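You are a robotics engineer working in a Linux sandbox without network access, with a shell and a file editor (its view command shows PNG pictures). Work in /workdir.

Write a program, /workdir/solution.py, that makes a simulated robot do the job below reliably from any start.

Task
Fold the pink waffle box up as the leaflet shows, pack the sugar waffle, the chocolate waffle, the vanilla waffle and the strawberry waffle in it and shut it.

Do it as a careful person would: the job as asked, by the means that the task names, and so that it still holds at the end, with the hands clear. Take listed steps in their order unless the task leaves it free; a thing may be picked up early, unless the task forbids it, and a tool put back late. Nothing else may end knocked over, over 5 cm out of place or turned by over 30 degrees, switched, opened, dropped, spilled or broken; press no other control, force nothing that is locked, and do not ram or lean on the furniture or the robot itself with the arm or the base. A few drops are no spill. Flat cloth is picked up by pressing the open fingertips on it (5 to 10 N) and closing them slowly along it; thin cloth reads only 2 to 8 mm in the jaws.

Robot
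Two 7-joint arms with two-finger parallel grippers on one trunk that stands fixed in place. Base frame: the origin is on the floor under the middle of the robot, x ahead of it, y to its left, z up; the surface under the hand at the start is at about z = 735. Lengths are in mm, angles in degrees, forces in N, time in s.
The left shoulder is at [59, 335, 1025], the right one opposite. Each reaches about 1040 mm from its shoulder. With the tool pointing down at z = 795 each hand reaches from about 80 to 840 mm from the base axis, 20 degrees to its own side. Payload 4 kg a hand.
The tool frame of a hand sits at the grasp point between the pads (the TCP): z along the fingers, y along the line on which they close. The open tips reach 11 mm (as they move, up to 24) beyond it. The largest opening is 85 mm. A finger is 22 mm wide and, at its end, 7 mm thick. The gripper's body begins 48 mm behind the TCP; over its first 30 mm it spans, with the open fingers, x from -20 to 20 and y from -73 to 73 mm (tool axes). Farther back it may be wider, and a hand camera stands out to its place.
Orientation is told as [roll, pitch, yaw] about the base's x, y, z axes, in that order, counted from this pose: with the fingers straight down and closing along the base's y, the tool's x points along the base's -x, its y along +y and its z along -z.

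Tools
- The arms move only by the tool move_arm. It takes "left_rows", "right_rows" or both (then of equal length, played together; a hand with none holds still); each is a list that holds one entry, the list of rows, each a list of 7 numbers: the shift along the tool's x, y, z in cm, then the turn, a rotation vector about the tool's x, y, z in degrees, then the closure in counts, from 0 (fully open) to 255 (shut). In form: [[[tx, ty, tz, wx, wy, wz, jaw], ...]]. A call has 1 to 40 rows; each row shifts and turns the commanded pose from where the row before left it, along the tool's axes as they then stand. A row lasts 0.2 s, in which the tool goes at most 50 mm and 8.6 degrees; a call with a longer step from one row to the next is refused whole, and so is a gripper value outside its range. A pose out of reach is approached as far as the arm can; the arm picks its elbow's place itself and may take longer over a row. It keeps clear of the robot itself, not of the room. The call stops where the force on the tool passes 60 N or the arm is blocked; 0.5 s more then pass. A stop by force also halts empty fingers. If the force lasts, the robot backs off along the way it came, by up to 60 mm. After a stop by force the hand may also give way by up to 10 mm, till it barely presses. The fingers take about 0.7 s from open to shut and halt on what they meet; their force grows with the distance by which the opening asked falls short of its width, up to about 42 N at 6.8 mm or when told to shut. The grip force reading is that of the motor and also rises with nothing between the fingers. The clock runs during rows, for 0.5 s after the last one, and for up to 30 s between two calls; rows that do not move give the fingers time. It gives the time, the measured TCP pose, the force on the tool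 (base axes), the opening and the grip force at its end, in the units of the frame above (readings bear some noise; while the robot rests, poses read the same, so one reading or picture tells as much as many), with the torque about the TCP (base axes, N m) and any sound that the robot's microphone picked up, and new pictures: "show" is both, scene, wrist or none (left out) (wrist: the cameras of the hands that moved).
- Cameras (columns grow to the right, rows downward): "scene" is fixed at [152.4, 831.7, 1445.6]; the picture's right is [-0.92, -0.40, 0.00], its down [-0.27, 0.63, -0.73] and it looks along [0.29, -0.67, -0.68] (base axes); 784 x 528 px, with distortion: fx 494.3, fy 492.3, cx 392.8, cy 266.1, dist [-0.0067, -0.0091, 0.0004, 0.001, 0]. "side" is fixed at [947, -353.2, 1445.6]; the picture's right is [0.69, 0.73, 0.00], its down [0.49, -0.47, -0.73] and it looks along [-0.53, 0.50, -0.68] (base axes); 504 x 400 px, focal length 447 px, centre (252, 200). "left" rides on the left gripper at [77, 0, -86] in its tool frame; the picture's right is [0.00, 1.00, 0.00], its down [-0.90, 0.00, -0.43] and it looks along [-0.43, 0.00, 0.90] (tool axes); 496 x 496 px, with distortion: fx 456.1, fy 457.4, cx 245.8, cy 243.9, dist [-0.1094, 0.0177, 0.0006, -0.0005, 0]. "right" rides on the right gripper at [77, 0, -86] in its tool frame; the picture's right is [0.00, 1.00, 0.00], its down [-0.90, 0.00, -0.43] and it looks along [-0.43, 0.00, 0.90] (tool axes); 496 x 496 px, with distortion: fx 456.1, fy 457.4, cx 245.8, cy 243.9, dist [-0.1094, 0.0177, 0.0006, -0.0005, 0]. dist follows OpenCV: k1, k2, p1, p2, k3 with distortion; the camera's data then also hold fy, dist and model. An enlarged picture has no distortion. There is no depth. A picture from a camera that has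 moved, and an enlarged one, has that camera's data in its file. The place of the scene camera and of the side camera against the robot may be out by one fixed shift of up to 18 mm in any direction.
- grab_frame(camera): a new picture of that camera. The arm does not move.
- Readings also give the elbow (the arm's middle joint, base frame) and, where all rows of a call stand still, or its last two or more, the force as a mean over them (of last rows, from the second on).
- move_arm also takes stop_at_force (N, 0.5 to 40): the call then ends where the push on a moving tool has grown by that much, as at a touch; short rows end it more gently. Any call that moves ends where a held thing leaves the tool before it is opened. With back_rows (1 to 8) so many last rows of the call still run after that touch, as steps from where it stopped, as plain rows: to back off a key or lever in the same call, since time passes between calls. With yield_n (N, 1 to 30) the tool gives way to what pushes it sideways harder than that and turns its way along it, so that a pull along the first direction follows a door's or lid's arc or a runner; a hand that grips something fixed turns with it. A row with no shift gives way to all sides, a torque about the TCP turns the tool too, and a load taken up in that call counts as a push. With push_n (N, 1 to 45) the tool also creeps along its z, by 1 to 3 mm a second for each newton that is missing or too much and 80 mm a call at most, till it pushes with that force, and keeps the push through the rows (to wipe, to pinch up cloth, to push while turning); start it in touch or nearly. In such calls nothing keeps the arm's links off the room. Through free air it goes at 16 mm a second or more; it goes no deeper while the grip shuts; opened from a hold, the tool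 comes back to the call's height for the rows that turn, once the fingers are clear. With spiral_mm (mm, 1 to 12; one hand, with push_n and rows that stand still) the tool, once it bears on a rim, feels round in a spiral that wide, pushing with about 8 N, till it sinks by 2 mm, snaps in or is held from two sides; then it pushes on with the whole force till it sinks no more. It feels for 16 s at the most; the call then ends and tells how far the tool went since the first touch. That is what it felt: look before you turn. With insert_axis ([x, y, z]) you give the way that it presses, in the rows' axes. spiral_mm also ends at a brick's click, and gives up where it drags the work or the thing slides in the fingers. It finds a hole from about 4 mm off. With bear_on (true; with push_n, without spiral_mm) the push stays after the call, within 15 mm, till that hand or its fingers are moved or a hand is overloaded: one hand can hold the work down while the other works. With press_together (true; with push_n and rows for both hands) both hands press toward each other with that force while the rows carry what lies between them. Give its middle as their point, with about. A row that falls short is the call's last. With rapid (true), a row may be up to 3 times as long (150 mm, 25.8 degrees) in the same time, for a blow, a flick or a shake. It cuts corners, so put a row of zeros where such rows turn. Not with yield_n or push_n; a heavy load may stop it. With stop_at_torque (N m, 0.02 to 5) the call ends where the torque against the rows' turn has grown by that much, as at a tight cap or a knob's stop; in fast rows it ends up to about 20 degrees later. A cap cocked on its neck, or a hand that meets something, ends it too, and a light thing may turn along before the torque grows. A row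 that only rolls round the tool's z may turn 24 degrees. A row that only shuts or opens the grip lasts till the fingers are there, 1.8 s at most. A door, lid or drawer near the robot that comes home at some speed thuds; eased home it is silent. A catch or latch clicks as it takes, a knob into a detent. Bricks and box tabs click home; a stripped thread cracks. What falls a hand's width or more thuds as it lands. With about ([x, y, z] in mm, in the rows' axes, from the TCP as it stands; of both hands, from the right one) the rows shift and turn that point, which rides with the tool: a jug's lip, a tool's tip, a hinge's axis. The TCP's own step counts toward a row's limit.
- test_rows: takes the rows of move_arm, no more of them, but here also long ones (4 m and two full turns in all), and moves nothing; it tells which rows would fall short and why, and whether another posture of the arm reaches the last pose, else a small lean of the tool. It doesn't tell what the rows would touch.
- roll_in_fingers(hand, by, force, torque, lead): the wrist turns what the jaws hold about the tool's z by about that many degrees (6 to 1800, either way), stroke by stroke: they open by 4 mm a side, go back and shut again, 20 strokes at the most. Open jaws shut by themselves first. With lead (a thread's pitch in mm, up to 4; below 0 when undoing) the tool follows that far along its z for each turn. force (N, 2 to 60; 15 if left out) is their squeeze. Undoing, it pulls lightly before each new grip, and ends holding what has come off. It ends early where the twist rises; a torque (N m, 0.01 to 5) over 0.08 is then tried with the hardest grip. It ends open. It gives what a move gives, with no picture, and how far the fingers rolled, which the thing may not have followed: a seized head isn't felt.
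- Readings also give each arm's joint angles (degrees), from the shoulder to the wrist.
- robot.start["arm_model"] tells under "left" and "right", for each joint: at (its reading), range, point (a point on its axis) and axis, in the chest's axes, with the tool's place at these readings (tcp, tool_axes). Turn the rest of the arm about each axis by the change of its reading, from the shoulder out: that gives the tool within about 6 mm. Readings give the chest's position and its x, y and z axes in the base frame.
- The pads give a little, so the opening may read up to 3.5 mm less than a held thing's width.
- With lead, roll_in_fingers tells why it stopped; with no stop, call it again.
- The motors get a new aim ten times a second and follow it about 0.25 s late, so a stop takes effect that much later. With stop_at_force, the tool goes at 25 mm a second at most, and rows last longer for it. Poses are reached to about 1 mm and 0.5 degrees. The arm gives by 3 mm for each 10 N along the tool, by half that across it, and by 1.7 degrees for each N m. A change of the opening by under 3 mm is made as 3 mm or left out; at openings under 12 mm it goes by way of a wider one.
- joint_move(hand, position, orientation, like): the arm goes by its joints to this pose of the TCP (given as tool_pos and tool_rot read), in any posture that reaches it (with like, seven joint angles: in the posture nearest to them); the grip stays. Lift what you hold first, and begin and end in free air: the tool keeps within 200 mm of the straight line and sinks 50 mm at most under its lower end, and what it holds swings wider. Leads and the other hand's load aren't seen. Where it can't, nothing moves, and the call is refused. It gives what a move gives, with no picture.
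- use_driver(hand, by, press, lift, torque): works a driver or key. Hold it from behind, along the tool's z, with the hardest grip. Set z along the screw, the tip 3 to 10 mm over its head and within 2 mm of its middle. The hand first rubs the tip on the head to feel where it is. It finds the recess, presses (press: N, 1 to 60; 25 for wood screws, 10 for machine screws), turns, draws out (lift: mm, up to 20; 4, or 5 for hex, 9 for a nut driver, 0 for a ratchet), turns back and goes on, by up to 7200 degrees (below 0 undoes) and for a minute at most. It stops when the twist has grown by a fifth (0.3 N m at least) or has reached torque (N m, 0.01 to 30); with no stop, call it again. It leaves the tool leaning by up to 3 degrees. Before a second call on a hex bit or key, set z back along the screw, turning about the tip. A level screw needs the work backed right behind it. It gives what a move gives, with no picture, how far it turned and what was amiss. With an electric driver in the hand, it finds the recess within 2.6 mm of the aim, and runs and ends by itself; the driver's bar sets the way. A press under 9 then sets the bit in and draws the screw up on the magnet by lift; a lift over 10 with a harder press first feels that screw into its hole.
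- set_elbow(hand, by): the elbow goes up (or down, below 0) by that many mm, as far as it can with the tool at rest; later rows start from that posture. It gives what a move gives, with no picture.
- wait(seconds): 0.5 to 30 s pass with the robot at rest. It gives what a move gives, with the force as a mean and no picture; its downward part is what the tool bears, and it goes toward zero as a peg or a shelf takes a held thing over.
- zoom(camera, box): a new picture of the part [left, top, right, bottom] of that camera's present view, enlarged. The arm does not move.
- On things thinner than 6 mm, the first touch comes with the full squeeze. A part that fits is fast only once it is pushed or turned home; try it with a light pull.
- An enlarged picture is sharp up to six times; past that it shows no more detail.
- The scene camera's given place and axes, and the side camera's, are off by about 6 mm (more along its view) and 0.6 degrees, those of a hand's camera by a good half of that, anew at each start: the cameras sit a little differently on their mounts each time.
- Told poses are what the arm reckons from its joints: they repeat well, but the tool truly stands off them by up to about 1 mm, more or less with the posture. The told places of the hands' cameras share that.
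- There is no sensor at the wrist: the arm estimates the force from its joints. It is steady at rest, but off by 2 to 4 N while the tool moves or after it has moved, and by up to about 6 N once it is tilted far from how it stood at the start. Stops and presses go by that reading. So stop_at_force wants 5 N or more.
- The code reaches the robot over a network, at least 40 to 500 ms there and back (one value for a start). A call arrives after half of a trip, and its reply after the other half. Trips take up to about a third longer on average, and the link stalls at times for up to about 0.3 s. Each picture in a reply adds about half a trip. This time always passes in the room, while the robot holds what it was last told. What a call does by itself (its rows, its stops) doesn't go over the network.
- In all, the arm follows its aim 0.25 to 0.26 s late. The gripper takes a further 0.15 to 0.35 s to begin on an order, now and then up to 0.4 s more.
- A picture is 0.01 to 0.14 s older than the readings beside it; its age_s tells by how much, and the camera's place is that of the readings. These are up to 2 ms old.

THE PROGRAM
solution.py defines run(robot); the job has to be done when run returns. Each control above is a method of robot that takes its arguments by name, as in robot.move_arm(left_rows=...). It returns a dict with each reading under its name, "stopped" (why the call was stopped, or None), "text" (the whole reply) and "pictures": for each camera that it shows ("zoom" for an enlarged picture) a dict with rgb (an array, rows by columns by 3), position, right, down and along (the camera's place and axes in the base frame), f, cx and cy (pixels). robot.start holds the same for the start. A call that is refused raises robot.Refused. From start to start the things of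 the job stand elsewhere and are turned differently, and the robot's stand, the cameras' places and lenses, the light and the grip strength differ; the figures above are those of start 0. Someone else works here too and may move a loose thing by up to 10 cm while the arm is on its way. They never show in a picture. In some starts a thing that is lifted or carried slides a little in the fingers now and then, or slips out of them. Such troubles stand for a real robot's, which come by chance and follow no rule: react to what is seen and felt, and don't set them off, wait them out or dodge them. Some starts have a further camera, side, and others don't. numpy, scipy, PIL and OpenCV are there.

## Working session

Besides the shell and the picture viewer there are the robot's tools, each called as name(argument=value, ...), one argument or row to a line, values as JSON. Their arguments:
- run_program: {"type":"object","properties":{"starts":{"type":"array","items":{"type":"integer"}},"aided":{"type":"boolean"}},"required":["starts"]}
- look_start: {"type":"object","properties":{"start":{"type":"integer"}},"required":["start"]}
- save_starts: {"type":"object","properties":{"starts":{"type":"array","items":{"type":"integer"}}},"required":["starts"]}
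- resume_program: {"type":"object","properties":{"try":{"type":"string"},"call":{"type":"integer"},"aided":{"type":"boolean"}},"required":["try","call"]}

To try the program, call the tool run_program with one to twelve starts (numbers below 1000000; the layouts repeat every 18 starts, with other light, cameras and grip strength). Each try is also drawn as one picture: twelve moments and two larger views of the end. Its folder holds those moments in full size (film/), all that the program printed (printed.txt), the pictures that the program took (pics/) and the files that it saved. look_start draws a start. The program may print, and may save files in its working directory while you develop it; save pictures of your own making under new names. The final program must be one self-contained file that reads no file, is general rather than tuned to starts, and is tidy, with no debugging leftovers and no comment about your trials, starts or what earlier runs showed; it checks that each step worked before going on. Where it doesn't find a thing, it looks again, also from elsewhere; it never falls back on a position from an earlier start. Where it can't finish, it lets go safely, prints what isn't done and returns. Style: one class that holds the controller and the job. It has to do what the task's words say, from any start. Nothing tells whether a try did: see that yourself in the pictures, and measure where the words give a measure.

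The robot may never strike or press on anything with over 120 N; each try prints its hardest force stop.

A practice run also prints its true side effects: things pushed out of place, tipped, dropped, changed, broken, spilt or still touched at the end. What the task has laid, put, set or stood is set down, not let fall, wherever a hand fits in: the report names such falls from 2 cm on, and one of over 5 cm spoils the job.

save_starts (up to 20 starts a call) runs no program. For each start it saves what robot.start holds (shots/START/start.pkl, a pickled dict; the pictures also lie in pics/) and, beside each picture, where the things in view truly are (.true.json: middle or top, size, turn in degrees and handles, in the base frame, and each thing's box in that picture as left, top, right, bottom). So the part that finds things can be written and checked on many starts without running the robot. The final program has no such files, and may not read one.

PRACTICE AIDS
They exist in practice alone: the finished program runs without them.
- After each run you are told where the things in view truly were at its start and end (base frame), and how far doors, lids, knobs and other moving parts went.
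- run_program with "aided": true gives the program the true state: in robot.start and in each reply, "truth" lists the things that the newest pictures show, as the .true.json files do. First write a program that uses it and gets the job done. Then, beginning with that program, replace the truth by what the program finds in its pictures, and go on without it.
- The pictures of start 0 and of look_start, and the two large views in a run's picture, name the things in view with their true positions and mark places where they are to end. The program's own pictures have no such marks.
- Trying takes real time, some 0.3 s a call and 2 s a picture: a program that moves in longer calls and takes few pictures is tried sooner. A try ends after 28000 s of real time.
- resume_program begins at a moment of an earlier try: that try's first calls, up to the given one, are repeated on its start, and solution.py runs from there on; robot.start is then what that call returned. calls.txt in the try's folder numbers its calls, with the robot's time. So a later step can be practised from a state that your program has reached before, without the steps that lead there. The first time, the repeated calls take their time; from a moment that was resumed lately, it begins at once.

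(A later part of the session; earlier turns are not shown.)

```bash
cd /workdir && sed -n 860,1260p solution.py
```

```text
    def take_body(self, lean):
        """Takes the box by its far wall, with this lean, to rock its body about the back crease.

        Gives a function for the left hand's pose, of the floor's angle and of how far the hand is raised.
        """
        axes, hinge = self.axes(270, 0, lean), self.at(0, HALF_Y, CARD / 2)
        place = self.at(HALF_X, 60, 20) - tip_reach(0.0) * axes[:, 2]

        def pose(angle, raised=0.0):
            swing = turn(axes[:, 1], -angle)
            return hinge + swing @ (place - hinge) + raised * UP, swing @ axes

        first = pose(self.angles["floor"])
        self.travel(RIGHT, self.at(-20, -350, 235), self.axes(-90, 0, -35), FULL_OPENING)
        self.approach(LEFT, *first, 30.0)
        self.move(LEFT, [(*first, 0.0)] * 5)
        return pose

    def make_back(self):
        """Folds the back wall against the ears, with the table behind it; the box is left resting on its flat lid.

        The left hand rocks the body up and keeps the crease down, and the right one pushes the floor fully upright.
        """
        pose = self.take_body(-43.0)
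        clear, home = (self.tip_at(self.at(0, y, 115), self.axes(-90, 0, -35), FULL_OPENING) for y in (-110.0, HALF_Y - 4.0))
        self.move(LEFT, [pose(*stop) for stop in np.linspace((self.angles["floor"], 0.0), (90.0, -9.0), 24)])
        self.move(RIGHT, [clear])
        self.move(RIGHT, [home], step=10.0)
        self.rest(8.0)
        self.move(RIGHT, [clear], step=20.0)
        self.move(LEFT, [pose(*stop) for stop in np.linspace((90.0, -9.0), (44.0, 0.0), 12)])
        self.move(LEFT, [(*pose(44.0), 30.0)] * 4 + [pose(44.0, 75.0)])

    def set_upright(self):
        if self.angles["floor"] > 20.0:
            pose = self.take_body(-10.0)
            self.move(LEFT, [pose(angle) for angle in np.linspace(self.angles["floor"], 0.0, 12)])
            self.move(LEFT, [(*pose(0.0), 30.0)] * 4 + [pose(0.0, 75.0)])

    def hold_lid(self, x, y, against, aside):
        """Holds the lid down with the right hand, once the left one has gone aside to this place and yaw."""
        if self.angles["back wall"] > 20.0:
            self.make_back()
            self.check(ON_LID)
        self.travel(LEFT, self.at(*aside[:2], 95), self.axes(aside[2]), 55.0, height=70.0)
        self.hold(RIGHT, x, y, self.axes(-90, 0, -36), against=against)

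    def make_wing(self, side):
        middle = LID_Y + 95.0
        self.hold_lid(-62 if side > 0 else 25, middle - 10, (0 if side > 0 else 3, 0), (side * 175, middle, 0))
        self.fold_flap(LEFT, (side * LID_HALF_X, middle), (side, 0), WING, 155.0, 0.0, opening=55.0)

    def make_flap(self):
        """Creases the lid's flap only so far that it still springs against the front wall, which keeps the lid shut."""
        self.hold_lid(0, 195, (0, 3), (0, 370, 270))
        self.fold_flap(LEFT, (0, LID_Y + LID), (0, 1), FLAP, 103.0, 270.0)

    def lid_pusher(self, angle, gap=0.0):
        """The pose in which the left hand's front finger holds the lid at this angle to the table.

        Up to 90 degrees the back wall swings with the lid. Toward the end the finger comes straight down,
        and the hand's other finger passes behind the back wall, with this gap.
        """
        lean, opening = 33.0, 76.0
        axes = self.axes(180, 0, lean)
        wall, reach = min(angle, 90.0), opening * cos(lean) - 1.0 - gap
        radius = min(140.0, reach / max(-cos(angle), 1e-6))
        contact = np.array([HALF_Y + WALL * cos(wall) + radius * cos(angle) + sin(angle),
                            CARD / 2 + WALL * sin(wall) + radius * sin(angle) - cos(angle)])
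        corner = opening / 2 + PAD_THICKNESS * (angle < 180.0 - lean)
        middle = contact + corner * np.array([cos(lean), -sin(lean)])
        return self.at(0, *middle) - tip_reach(opening) * axes[:, 2], axes, opening

    def flap_pusher(self, lid, slope, radius=28.0):
        """The pose in which the right hand's fingertips hold the flap at this slope, with the lid this far open."""
        lean = 28.0
        axes = self.axes(-90, 0, -lean)
        root = np.array([HALF_Y - LID * cos(lid), CARD / 2 + WALL + LID * sin(lid)])
        contact = root - radius * np.array([cos(slope), sin(slope)]) - [1.0, 0.0]
        middle = contact - PAD_HALF_WIDTH * np.array([cos(lean), sin(lean)])
        return self.at(0, *middle) - tip_reach(FULL_OPENING) * axes[:, 2], axes

    def shut_lid(self):
        """Brings the lid over, tucks its flap in behind the front wall and presses it home."""
        self.hold(RIGHT, 0, -HALF_Y + 1.0, self.axes(-90, 0, -28), push=12.0, level=WALL - 1, height=90.0)
        place, axes, opening = self.lid_pusher(22.0)
        self.travel(LEFT, place + self.along(0, 50, 0), axes, opening, height=190.0)
        self.move(LEFT, [self.lid_pusher(a, 4.0) for a in np.arange(22.0, 123.0, 4.0)])
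        self.lift_off(RIGHT)
        self.move(RIGHT, [self.flap_pusher(24.0, 10.0, 75.0)])
        self.move(LEFT, [self.lid_pusher(a, 4.0) for a in np.arange(126.0, 157.0, 3.0)] + [self.lid_pusher(156.0)])
        self.move(RIGHT, [self.flap_pusher(24.0, slope) for slope in np.arange(10.0, 91.0, 5.0)] + [self.flap_pusher(22.0, 88.0, 27.0)])
        for lid, radius in ((20.0, 30.0), (16.0, 30.0), (13.0, 24.0), (10.0, 16.0)):
            self.move(LEFT, [self.lid_pusher(180.0 - lid)])
            self.move(RIGHT, [self.flap_pusher(lid, 88.0, radius)])
        self.angles["flap"] = 85.0
        self.shift(RIGHT, self.along(0, -70, 30))
        self.move(LEFT, [self.lid_pusher(a) for a in np.arange(172.0, 186.0, 2.0)], stop_at_force=12.0)
        self.rest(6.0)
        self.shift(LEFT, self.along(0, 10, 20), step=5.0)

    # ---------------------------------------------------------------- packing

    def look_down(self, point, height=190.0):
        """A view from the right hand's camera, straight down on a point."""
        self.travel(RIGHT, np.array([point[0], point[1] - 30.0, TABLE + height]), attitude(-90, 0, -25), FULL_OPENING)
        return self.take(RIGHT)[0]

    def seek_waffle(self, flavour, places):
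        """Looks at these places, then all round the tray, till it finds a waffle; gives its pose and its top's height."""
        around = [self.tray[:2] + offset for offset in ((0, 0), (0, 180), (0, -150), (120, 0), (-80, 0))]
        for place in list(places) + around + [self.box[:2]]:
            view = self.look_down(place, 230.0)
            for pose, top, kind in self.find_waffles(view, place):
                if kind == flavour:
                    self.locate_tray([view])
                    on_tray = np.all(np.abs(within(self.tray, placed(pose, [[0, 0, 0]])[0])[:2]) < TRAY[:2])
                    flat = WAFFLE[2] + (4.0 if on_tray else CARD if self.in_box(pose, 0.0) else 0.0)
                    return pose, top if top > flat + 8.0 else flat
        raise RuntimeError(f"the {flavour} waffle is not to be found")

    def in_box(self, pose, size=1.0):
        """Whether a waffle's corners, or with size 0 its middle, lie within the walls."""
        corners = within(self.box, placed(pose, grid([-1, 1], [-1, 1], [0]) * WAFFLE * size))
        return bool(np.all(np.abs(corners[:, :2]) < (HALF_X, HALF_Y)))

    def waffle_near(self, place, top, leeway):
        """The pose, the top and the flavour of the waffle that the right hand's camera shows this near to a place."""
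        for waffle in self.find_waffles(self.take(RIGHT)[0], place, top, reach=90.0):
            if np.linalg.norm(waffle[0][:2] - place[:2]) < leeway:
                return waffle
        raise RuntimeError("the waffle is not where it should be")

    def grip(self):
        """Closes the right hand on a waffle, so that it is held lightly and steadily."""
        place, axes = self.aim[RIGHT]
        opening = 48.0
        for _ in range(6):
            self.move(RIGHT, [(place, axes, 56.0)])
            self.move(RIGHT, [(place, axes, opening)])
            width = self.reading["right_width"]
            self.rest(0.5)
            steady, squeeze = abs(self.reading["right_width"] - width) < 1.0, self.reading["right_gripper_force"]
            if steady and LIGHT_GRIP[0] < squeeze < LIGHT_GRIP[1]:
                self.carrying = True
                return
            opening += -0.8 if steady and squeeze <= LIGHT_GRIP[0] else 0.5
        raise RuntimeError("the fingers get no hold of the waffle")

    def pick(self, flavour, pose, top):
        """Takes a waffle by its long sides, as far down as the fingers get; gives how far their tips are below its top."""
        def grasp(tips):
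            return self.tip_at(np.array([*pose[:2], TABLE + tips]), attitude(-45 + wrap(pose[2] + 45, 180)), 50.0)

        opening, bite = (61.0, 6.0) if self.in_box(pose, 0.0) else (64.0, 15.0)
        self.travel(RIGHT, *grasp(top + 45.0), opening, height=70.0)
        pose, top, kind = self.waffle_near(pose, top, 25.0)
        if kind != flavour:
            raise RuntimeError(f"the {flavour} waffle is not where it should be")
        self.move(RIGHT, [grasp(top + 20.0), grasp(top + 8.0)])
        pose, *_ = self.waffle_near(pose, top, 8.0)
        if not self.move(RIGHT, [grasp(top + 6.0), grasp(top - bite)], step=4.0, stop_at_force=7.0):
            self.shift(RIGHT, 2.0 * UP)
            bite = grasp(top)[0][2] - self.aim[RIGHT][0][2]
            if bite < 4.0:
                raise RuntimeError(f"the fingers met something at the {flavour} waffle")
        self.grip()
        return bite

    def lay(self, flavour, bite):
        """Carries the waffle over its bed, sees how it sits in the fingers by now, and sets it down."""
        x, y, lean = BEDS[flavour]
        height = SHIFTING_HEIGHT if self.in_box((*self.aim[RIGHT][0][:2], 0.0), 0.0) else CARRYING_HEIGHT
        self.shift(RIGHT, (TABLE + height + tip_reach(50.0) - self.aim[RIGHT][0][2]) * UP, step=20.0)
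        for _ in range(2):
            before = self.box
            self.travel(RIGHT, *self.tip_at(self.at(x, y, height), self.axes(0), 50.0), height=0.0)
            self.locate_box(self.take())
            if np.linalg.norm(self.box - before) < 6.0:
                break
        pose, top, _ = self.waffle_near(self.aim[RIGHT][0], height + bite, 25.0)
        x -= (pose[:2] - self.aim[RIGHT][0][:2]) @ self.along(1, 0, 0)[:2]
        down = max(LOWEST_HEIGHT, CARD + WAFFLE[2] - (top - height))
        way = [self.tip_at(self.at(x, y, tips), self.axes(0, 0, lean), 50.0) for tips in (height, down + 20.0, down)]
        self.move(RIGHT, way[:2], step=20.0)
        self.move(RIGHT, way[2:], step=4.0, stop_at_force=7.0)
        self.carrying = False
        self.move(RIGHT, [(*self.aim[RIGHT], 58.0)])
        self.shift(RIGHT, -70.0 * self.aim[RIGHT][1][:, 2])
        self.laid.add(flavour)

    def packed(self):
        """The flavours of the waffles that lie flat in their beds."""
        view, flat = self.look_down(self.at(0, 0, 0)), CARD + WAFFLE[2]
        return {flavour for pose, top, flavour in self.find_waffles(view, self.box, flat, reach=130.0)
                if self.in_box(pose) and top < flat + 8.0 and np.linalg.norm(pose[:2] - self.at(*BEDS[flavour])[:2]) < 15.0}

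    def pack(self):
        """Packs the waffles one by one. One that is moved or slips, even into the box, is looked for and taken again."""
        tries, places = dict.fromkeys(BEDS, 0), []
        for _ in range(14):
            packed = self.packed()
            left = [flavour for flavour in BEDS if flavour not in packed or (flavour not in self.laid and tries[flavour] < 4)]
            if not left:
                return
            flavour = min(left, key=lambda flavour: tries[flavour] // 3)
            tries[flavour] += 1
            self.laid.discard(flavour)
            try:
                self.lay(flavour, self.pick(flavour, *self.seek_waffle(flavour, places)))
                places = []
            except RuntimeError as trouble:
                places = [self.aim[RIGHT][0][:2]]
                self.recover(trouble)
                self.check()
        raise RuntimeError(f"the {flavour} waffle did not get into the box")

    # ---------------------------------------------------------------- room

    def clearance(self, points):
        """For each set of points: the least distance to the leaflet's face and to the tray with its waffles."""
        leaflet, tray = within(self.leaflet, points), np.abs(within(self.tray, points))
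        gaps = np.maximum(LEAFLET_SLOPE * leaflet[..., 2] - leaflet[..., 0], np.abs(leaflet[..., 1]) - LEAFLET_HALF_WIDTH - 25.0)
        return np.minimum(gaps, np.max(tray - TRAY - (6.0, 6.0, 18.0), -1)).min(-1)

    def margin(self, step, poses):
        """For each pose of the box: the room that the box and the hands have to spare in this step."""
        margin = self.clearance(placed(poses, self.box_points(floor=0.0)))
        for hand, x, y, z, yaw, lean, opening in STATIONS[step]:
            axes = attitude(yaw, 0.0, lean)
            tcp = np.array([x, y, z]) - tip_reach(opening) * axes[:, 2]
            reach = np.linalg.norm(placed(poses, [tcp - WRIST_TO_TCP * axes[:, 2]])[:, 0] - self.shoulder[hand], axis=1)
            room = self.clearance(placed(poses, tcp + hand_corners(opening) @ axes.T))
            lever = np.linalg.norm((placed(poses, [[x, y, z]])[:, 0] - self.shoulder[hand])[:, :2], axis=1) * (z == CARD)
            margin = np.min([margin, room, reach - SHORTEST_REACH, LONGEST_REACH - reach, PRESSING_REACH - lever], 0)
        return margin

    def best_place(self, step):
        """A pose for the box that suits this step and as many of the next ones as may be, and has a free way to it."""
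        stage, ideal = next(stage for stage in STAGES if step in stage[0])
        poses = np.add(ideal, grid(steps(60.0, 4.0), steps(160.0, 8.0), steps(12.0, 3.0)))
        margins = np.minimum.accumulate([self.margin(name, poses) for name in stage[stage.index(step):]])
        served = np.sum(margins > 3.0, 0)
        worth = 100.0 * served + np.minimum(margins[np.maximum(served - 1, 0), np.arange(len(poses))], 20.0)
        worth -= np.abs(poses - ideal) @ (0.1, 0.05, 0.7)
        points = self.box_points()
        least = min(self.clearance(placed(self.box, points)), 5.0) - 2.0
        for pose in poses[np.argsort(-worth)[:500]]:
            if self.clearance(placed(np.linspace(self.box, pose, 8), points)).min() > least:
                return pose
        raise RuntimeError(f"there is no room for the step '{step}'")

    def make_room(self, step):
        """Slides the box to a better place if this step can't be done well where it lies."""
        handle = next((handle for panel, (least, *handle) in HANDLES.items() if self.angles[panel] > least), None)
        ideal = next(ideal for stage, ideal in STAGES if step in stage)
        for _ in range(2 if handle else 0):
            margin = self.margin(step, self.box[None])[0]
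            askew = abs(self.box[2]) > 15.0 or self.box[0] < ideal[0] - 40.0
            if margin > 10.0 and not askew:
                return
            goal = self.best_place(step)
            no_better = margin > self.margin(step, goal[None])[0] - 6.0
            if no_better and (not askew or np.all(np.abs(goal - self.box) < (12.0, 25.0, 4.0))):
                return
            if handle[0] == LEFT:
                self.travel(RIGHT, np.array([goal[0] - 20.0, min(goal[1], self.box[1]) - 200.0, TABLE + 190.0]), attitude(-90, 0, -35))
            self.drag(handle, goal)
            self.check()

    # ---------------------------------------------------------------- the job

    def let_go(self):
        """Frees both hands from whatever they do; a waffle that is still held is set down first."""
        if self.carrying:
            self.carrying = False
            self.shift(RIGHT, (TABLE + LOWEST_HEIGHT + tip_reach(50.0) - self.aim[RIGHT][0][2]) * UP, step=5.0, stop_at_force=7.0)
        for hand in (LEFT, RIGHT):
            if hand in self.relief:
                self.lift_off(hand)
            self.aim[hand] = self.pose(hand)
            self.move(hand, [(*self.aim[hand], min(FULL_OPENING, self.reading[hand + "_width"] + 12.0))])
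            self.shift(hand, max(0.0, TABLE + 110.0 - self.aim[hand][0][2]) * UP)

    def stand_back(self):
        """Takes the hands off the box, to where their cameras look down on its body and on its lid."""
        for hand in list(self.relief):
            self.lift_off(hand)
        ways = [(LEFT, self.at(0, 230, 250), self.axes(90, 0, 25)), (RIGHT, self.at(0, -120, 235), self.axes(-90, 0, -35))]
        for hand, *pose in ways[::-1] if within(self.box, self.aim[RIGHT][0])[1] > 50.0 else ways:
            self.travel(hand, *pose, FULL_OPENING)

    def recover(self, trouble):
        """Gets both arms free and into their usual postures after a step has gone wrong."""
        print(f"Trying again: {trouble}.")
        self.let_go()
        self.stand_back()
        for hand in (LEFT, RIGHT):
            self.swing_to(hand, *self.aim[hand])

    def check(self, expected=()):
        """Looks at the box; tells whether these creases stand within their ranges (least, usual, most)."""
        expected = dict(expected)
        self.angles.update({crease: usual for crease, (_, usual, _) in expected.items()})
        for _ in range(3):
            before = self.box
            self.stand_back()
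            views = self.take()
            if self.locate_box(views, list(expected)) and np.linalg.norm(self.box - before) < 60.0:
                self.locate_neighbours(views)
                return all(least <= self.angles[crease] <= most for crease, (least, _, most) in expected.items())
        raise RuntimeError("the box is not to be made out")

    def look_round(self, aside):
        """Views of the blank from all sides, and of the tray and the leaflet beside it."""
        y = min(self.box[1] - 380.0, self.aim[LEFT][0][1] - 260.0) - aside
        self.swing_to(RIGHT, np.array([340.0, y, TABLE + 360.0]), attitude(-10.0))
        self.swing_to(LEFT, self.at(0, 90, 320), attitude(15.0))
        views = self.take(LEFT, RIGHT)
        for x, y, yaw in ((40, 200, 180), (0, 120, 265)):
            self.travel(LEFT, self.at(x, y, 320), attitude(yaw))
            views += self.take(LEFT)
        self.stand_back()
        views += self.take()
        self.travel(RIGHT, self.at(0, -100, 260), attitude(-170.0, 0.0, -20.0))
        return views + self.take(RIGHT)

    def survey(self):
        """Finds the blank, with its lid toward the left, the tray and the leaflet, and trues the cameras on the blank."""
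        views = [make_view(*item) for item in self.robot.start["pictures"].items()]
        for aside in (0.0, 80.0, 160.0):
            self.box, _ = self.search(views, "pink", self.patch(views, "pink", 300.0), 170.0, 72.0, self.box_points(), step=18.0)
            self.fit_box(views, reaches=(25.0, 12.0))
            try:
                views += self.look_round(aside)
                self.true_cameras(views)
                self.locate_neighbours(views)
                if max(map(self.on_table_colour, views)) < 0.06 and self.tray is not None and self.leaflet is not None:
                    return
            except RuntimeError as trouble:
                print(f"Looking again: {trouble}.")
            self.mounts = {camera: np.zeros(6) for camera in self.mounts}
            self.tray = self.leaflet = None
            views = self.take()
        raise RuntimeError("the blank, the tray and the leaflet were not all found")

    def fold(self, step, action, expected):
        """Does a step till the box shows its result."""
        for _ in range(4):
            try:
                self.make_room(step)
                action()
                if self.check(expected):
                    return
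            except RuntimeError as trouble:
                self.recover(trouble)
                self.check(expected)
        raise RuntimeError(f"the step '{step}' did not succeed")

    def plan(self):
        """The steps of the job: their names, what does them, and the angles at which they leave their creases."""
        square, ear, wing, rolled = (74.0, 83.0, 110.0), (55.0, 88.0, 130.0), (80.0, 90.0, 110.0), (30.0, 90.0, 150.0)
        resting = {"floor": (-10.0, 38.0, 70.0), "back wall": (-10.0, 0.0, 70.0)}
        walls = [("far wall", lambda: self.make_wall(1), {"far wall": square}),
                 ("near wall", lambda: self.make_wall(-1), {"near wall": square})]
        if self.margin("far wall", self.box[None]) < min(0.0, self.margin("near wall", self.box[None])):
            walls.reverse()
        return walls + [
            ("back ears", lambda: self.make_ears(1), {"far back ear": ear, "near back ear": ear}),
            ("front ears", lambda: self.make_ears(-1), {"far front ear": ear, "near front ear": ear}),
            ("front wall", self.make_front, {"front wall": (82.0, 90.0, 98.0), "rim": rolled, "inner wall": rolled}),
            ("back wall", self.make_back, ON_LID),
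            ("far wing", lambda: self.make_wing(1), {**resting, "far wing": wing}),
            ("near wing", lambda: self.make_wing(-1), {**resting, "near wing": wing}),
            ("flap", self.make_flap, {**resting, "flap": (45.0, 60.0, 100.0)}),
            ("setting upright", self.set_upright, ON_FLOOR),
            ("packing", self.pack, {}),
            ("lid", self.shut_lid, {"back wall": (80.0, 88.0, 100.0), "lid": (84.0, 93.0, 130.0)}),
        ]

    def work(self):
        """Does the job; where it can't be finished, lets go and tells what is left to do."""
        undone = ["whole job"]
        try:
            self.survey()
            plan = self.plan()
            for index, step in enumerate(plan):
                undone = [name for name, *_ in plan[index:]]
                self.fold(*step)
            print("The box is folded, packed and shut.")
        except (RuntimeError, self.robot.Refused) as trouble:
            print(f"Giving up: {trouble}. Not done: {', '.join(undone)}.")
            self.let_go()


def run(robot):
    WaffleBoxJob(robot).work()
```

```bash
cd /workdir && tail -c 200 src/c_see.py | cat -A | tail -3; head -3 src/d_fold.py; echo >> src/c_see.py; python3 build.py exp.py; cat st_.py; cat lg.sh
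```

```text
   look = np.array([np.median(light) / np.percentile(light, 85), np.median(redness), np.median(yellowness)])$
        return min(FLAVOURS, key=lambda flavour: np.linalg.norm(look - FLAVOURS[flavour]))$
    # ---------------------------------------------------------------- folding

    def flap_poses(self, hinge, outward, yaw, opening):
import sys,glob,re,numpy as np
for run in sorted(glob.glob(f'runs/{sys.argv[1]}_*')):
    L=open(run+'/log.txt').read().split('\n'); step='survey'; gap={}; F={}; mar={}; err={}; odd=[]; tilt=[]; q={}
    for l in L:
        if l.startswith('STEP'):
            step=l[5:l.index(' box')]; mar[step]=float(l.split('[')[-1][:-1])
        if l.startswith('#'):
            gap[step]=min(gap.get(step,999),int(re.search(r'gap(\d+)',l)[1]))
            F[step]=max(F.get(step,0),np.linalg.norm(np.array(re.search(r'F \[(.*?)\]',l)[1].split(),float)))
            if 'STOP' in l: odd.append(step+': '+l.split()[0]+l[l.index('STOP')+4:][:70])
        if l.startswith('=='):
            m=re.search(r'err \[(.*?)\]',l)
            if m: err[step]=max(err.get(step,0),np.linalg.norm(np.array(m[1].split(),float)[:2]))
            if 'ok=False' in l: odd.append(l[:150])
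            tilt+=re.findall(r'(?:floor|lid)=(\S+)',l)
        if l.startswith('     >') or 'Trying' in l or 'thud' in l: odd.append(step+': '+l.strip()[:90])
    mn=lambda d:f'{min(d,key=d.get)} {min(d.values()):.0f}'; mx=lambda d:f'{max(d,key=d.get)} {max(d.values()):.1f}'
    print(run[-4:],'gap',mn(gap),'| bw gap',gap.get('back wall'),'| margin',mn(mar),'| F',mx(F),f"bw {F.get('back wall',0):.0f} up {F.get('setting upright',0):.0f}",'| err',mx(err),'| drags',sum(l.startswith('DRAG') for l in L),'|',*tilt[:1],*tilt[-3:])
    for o in odd: print('      ',o)
#!/bin/bash
cut -c1-260 runs/$1*/log.txt | sed -e 's/ q \[.*\] gap\([0-9]*\)/ gap\1/'
```

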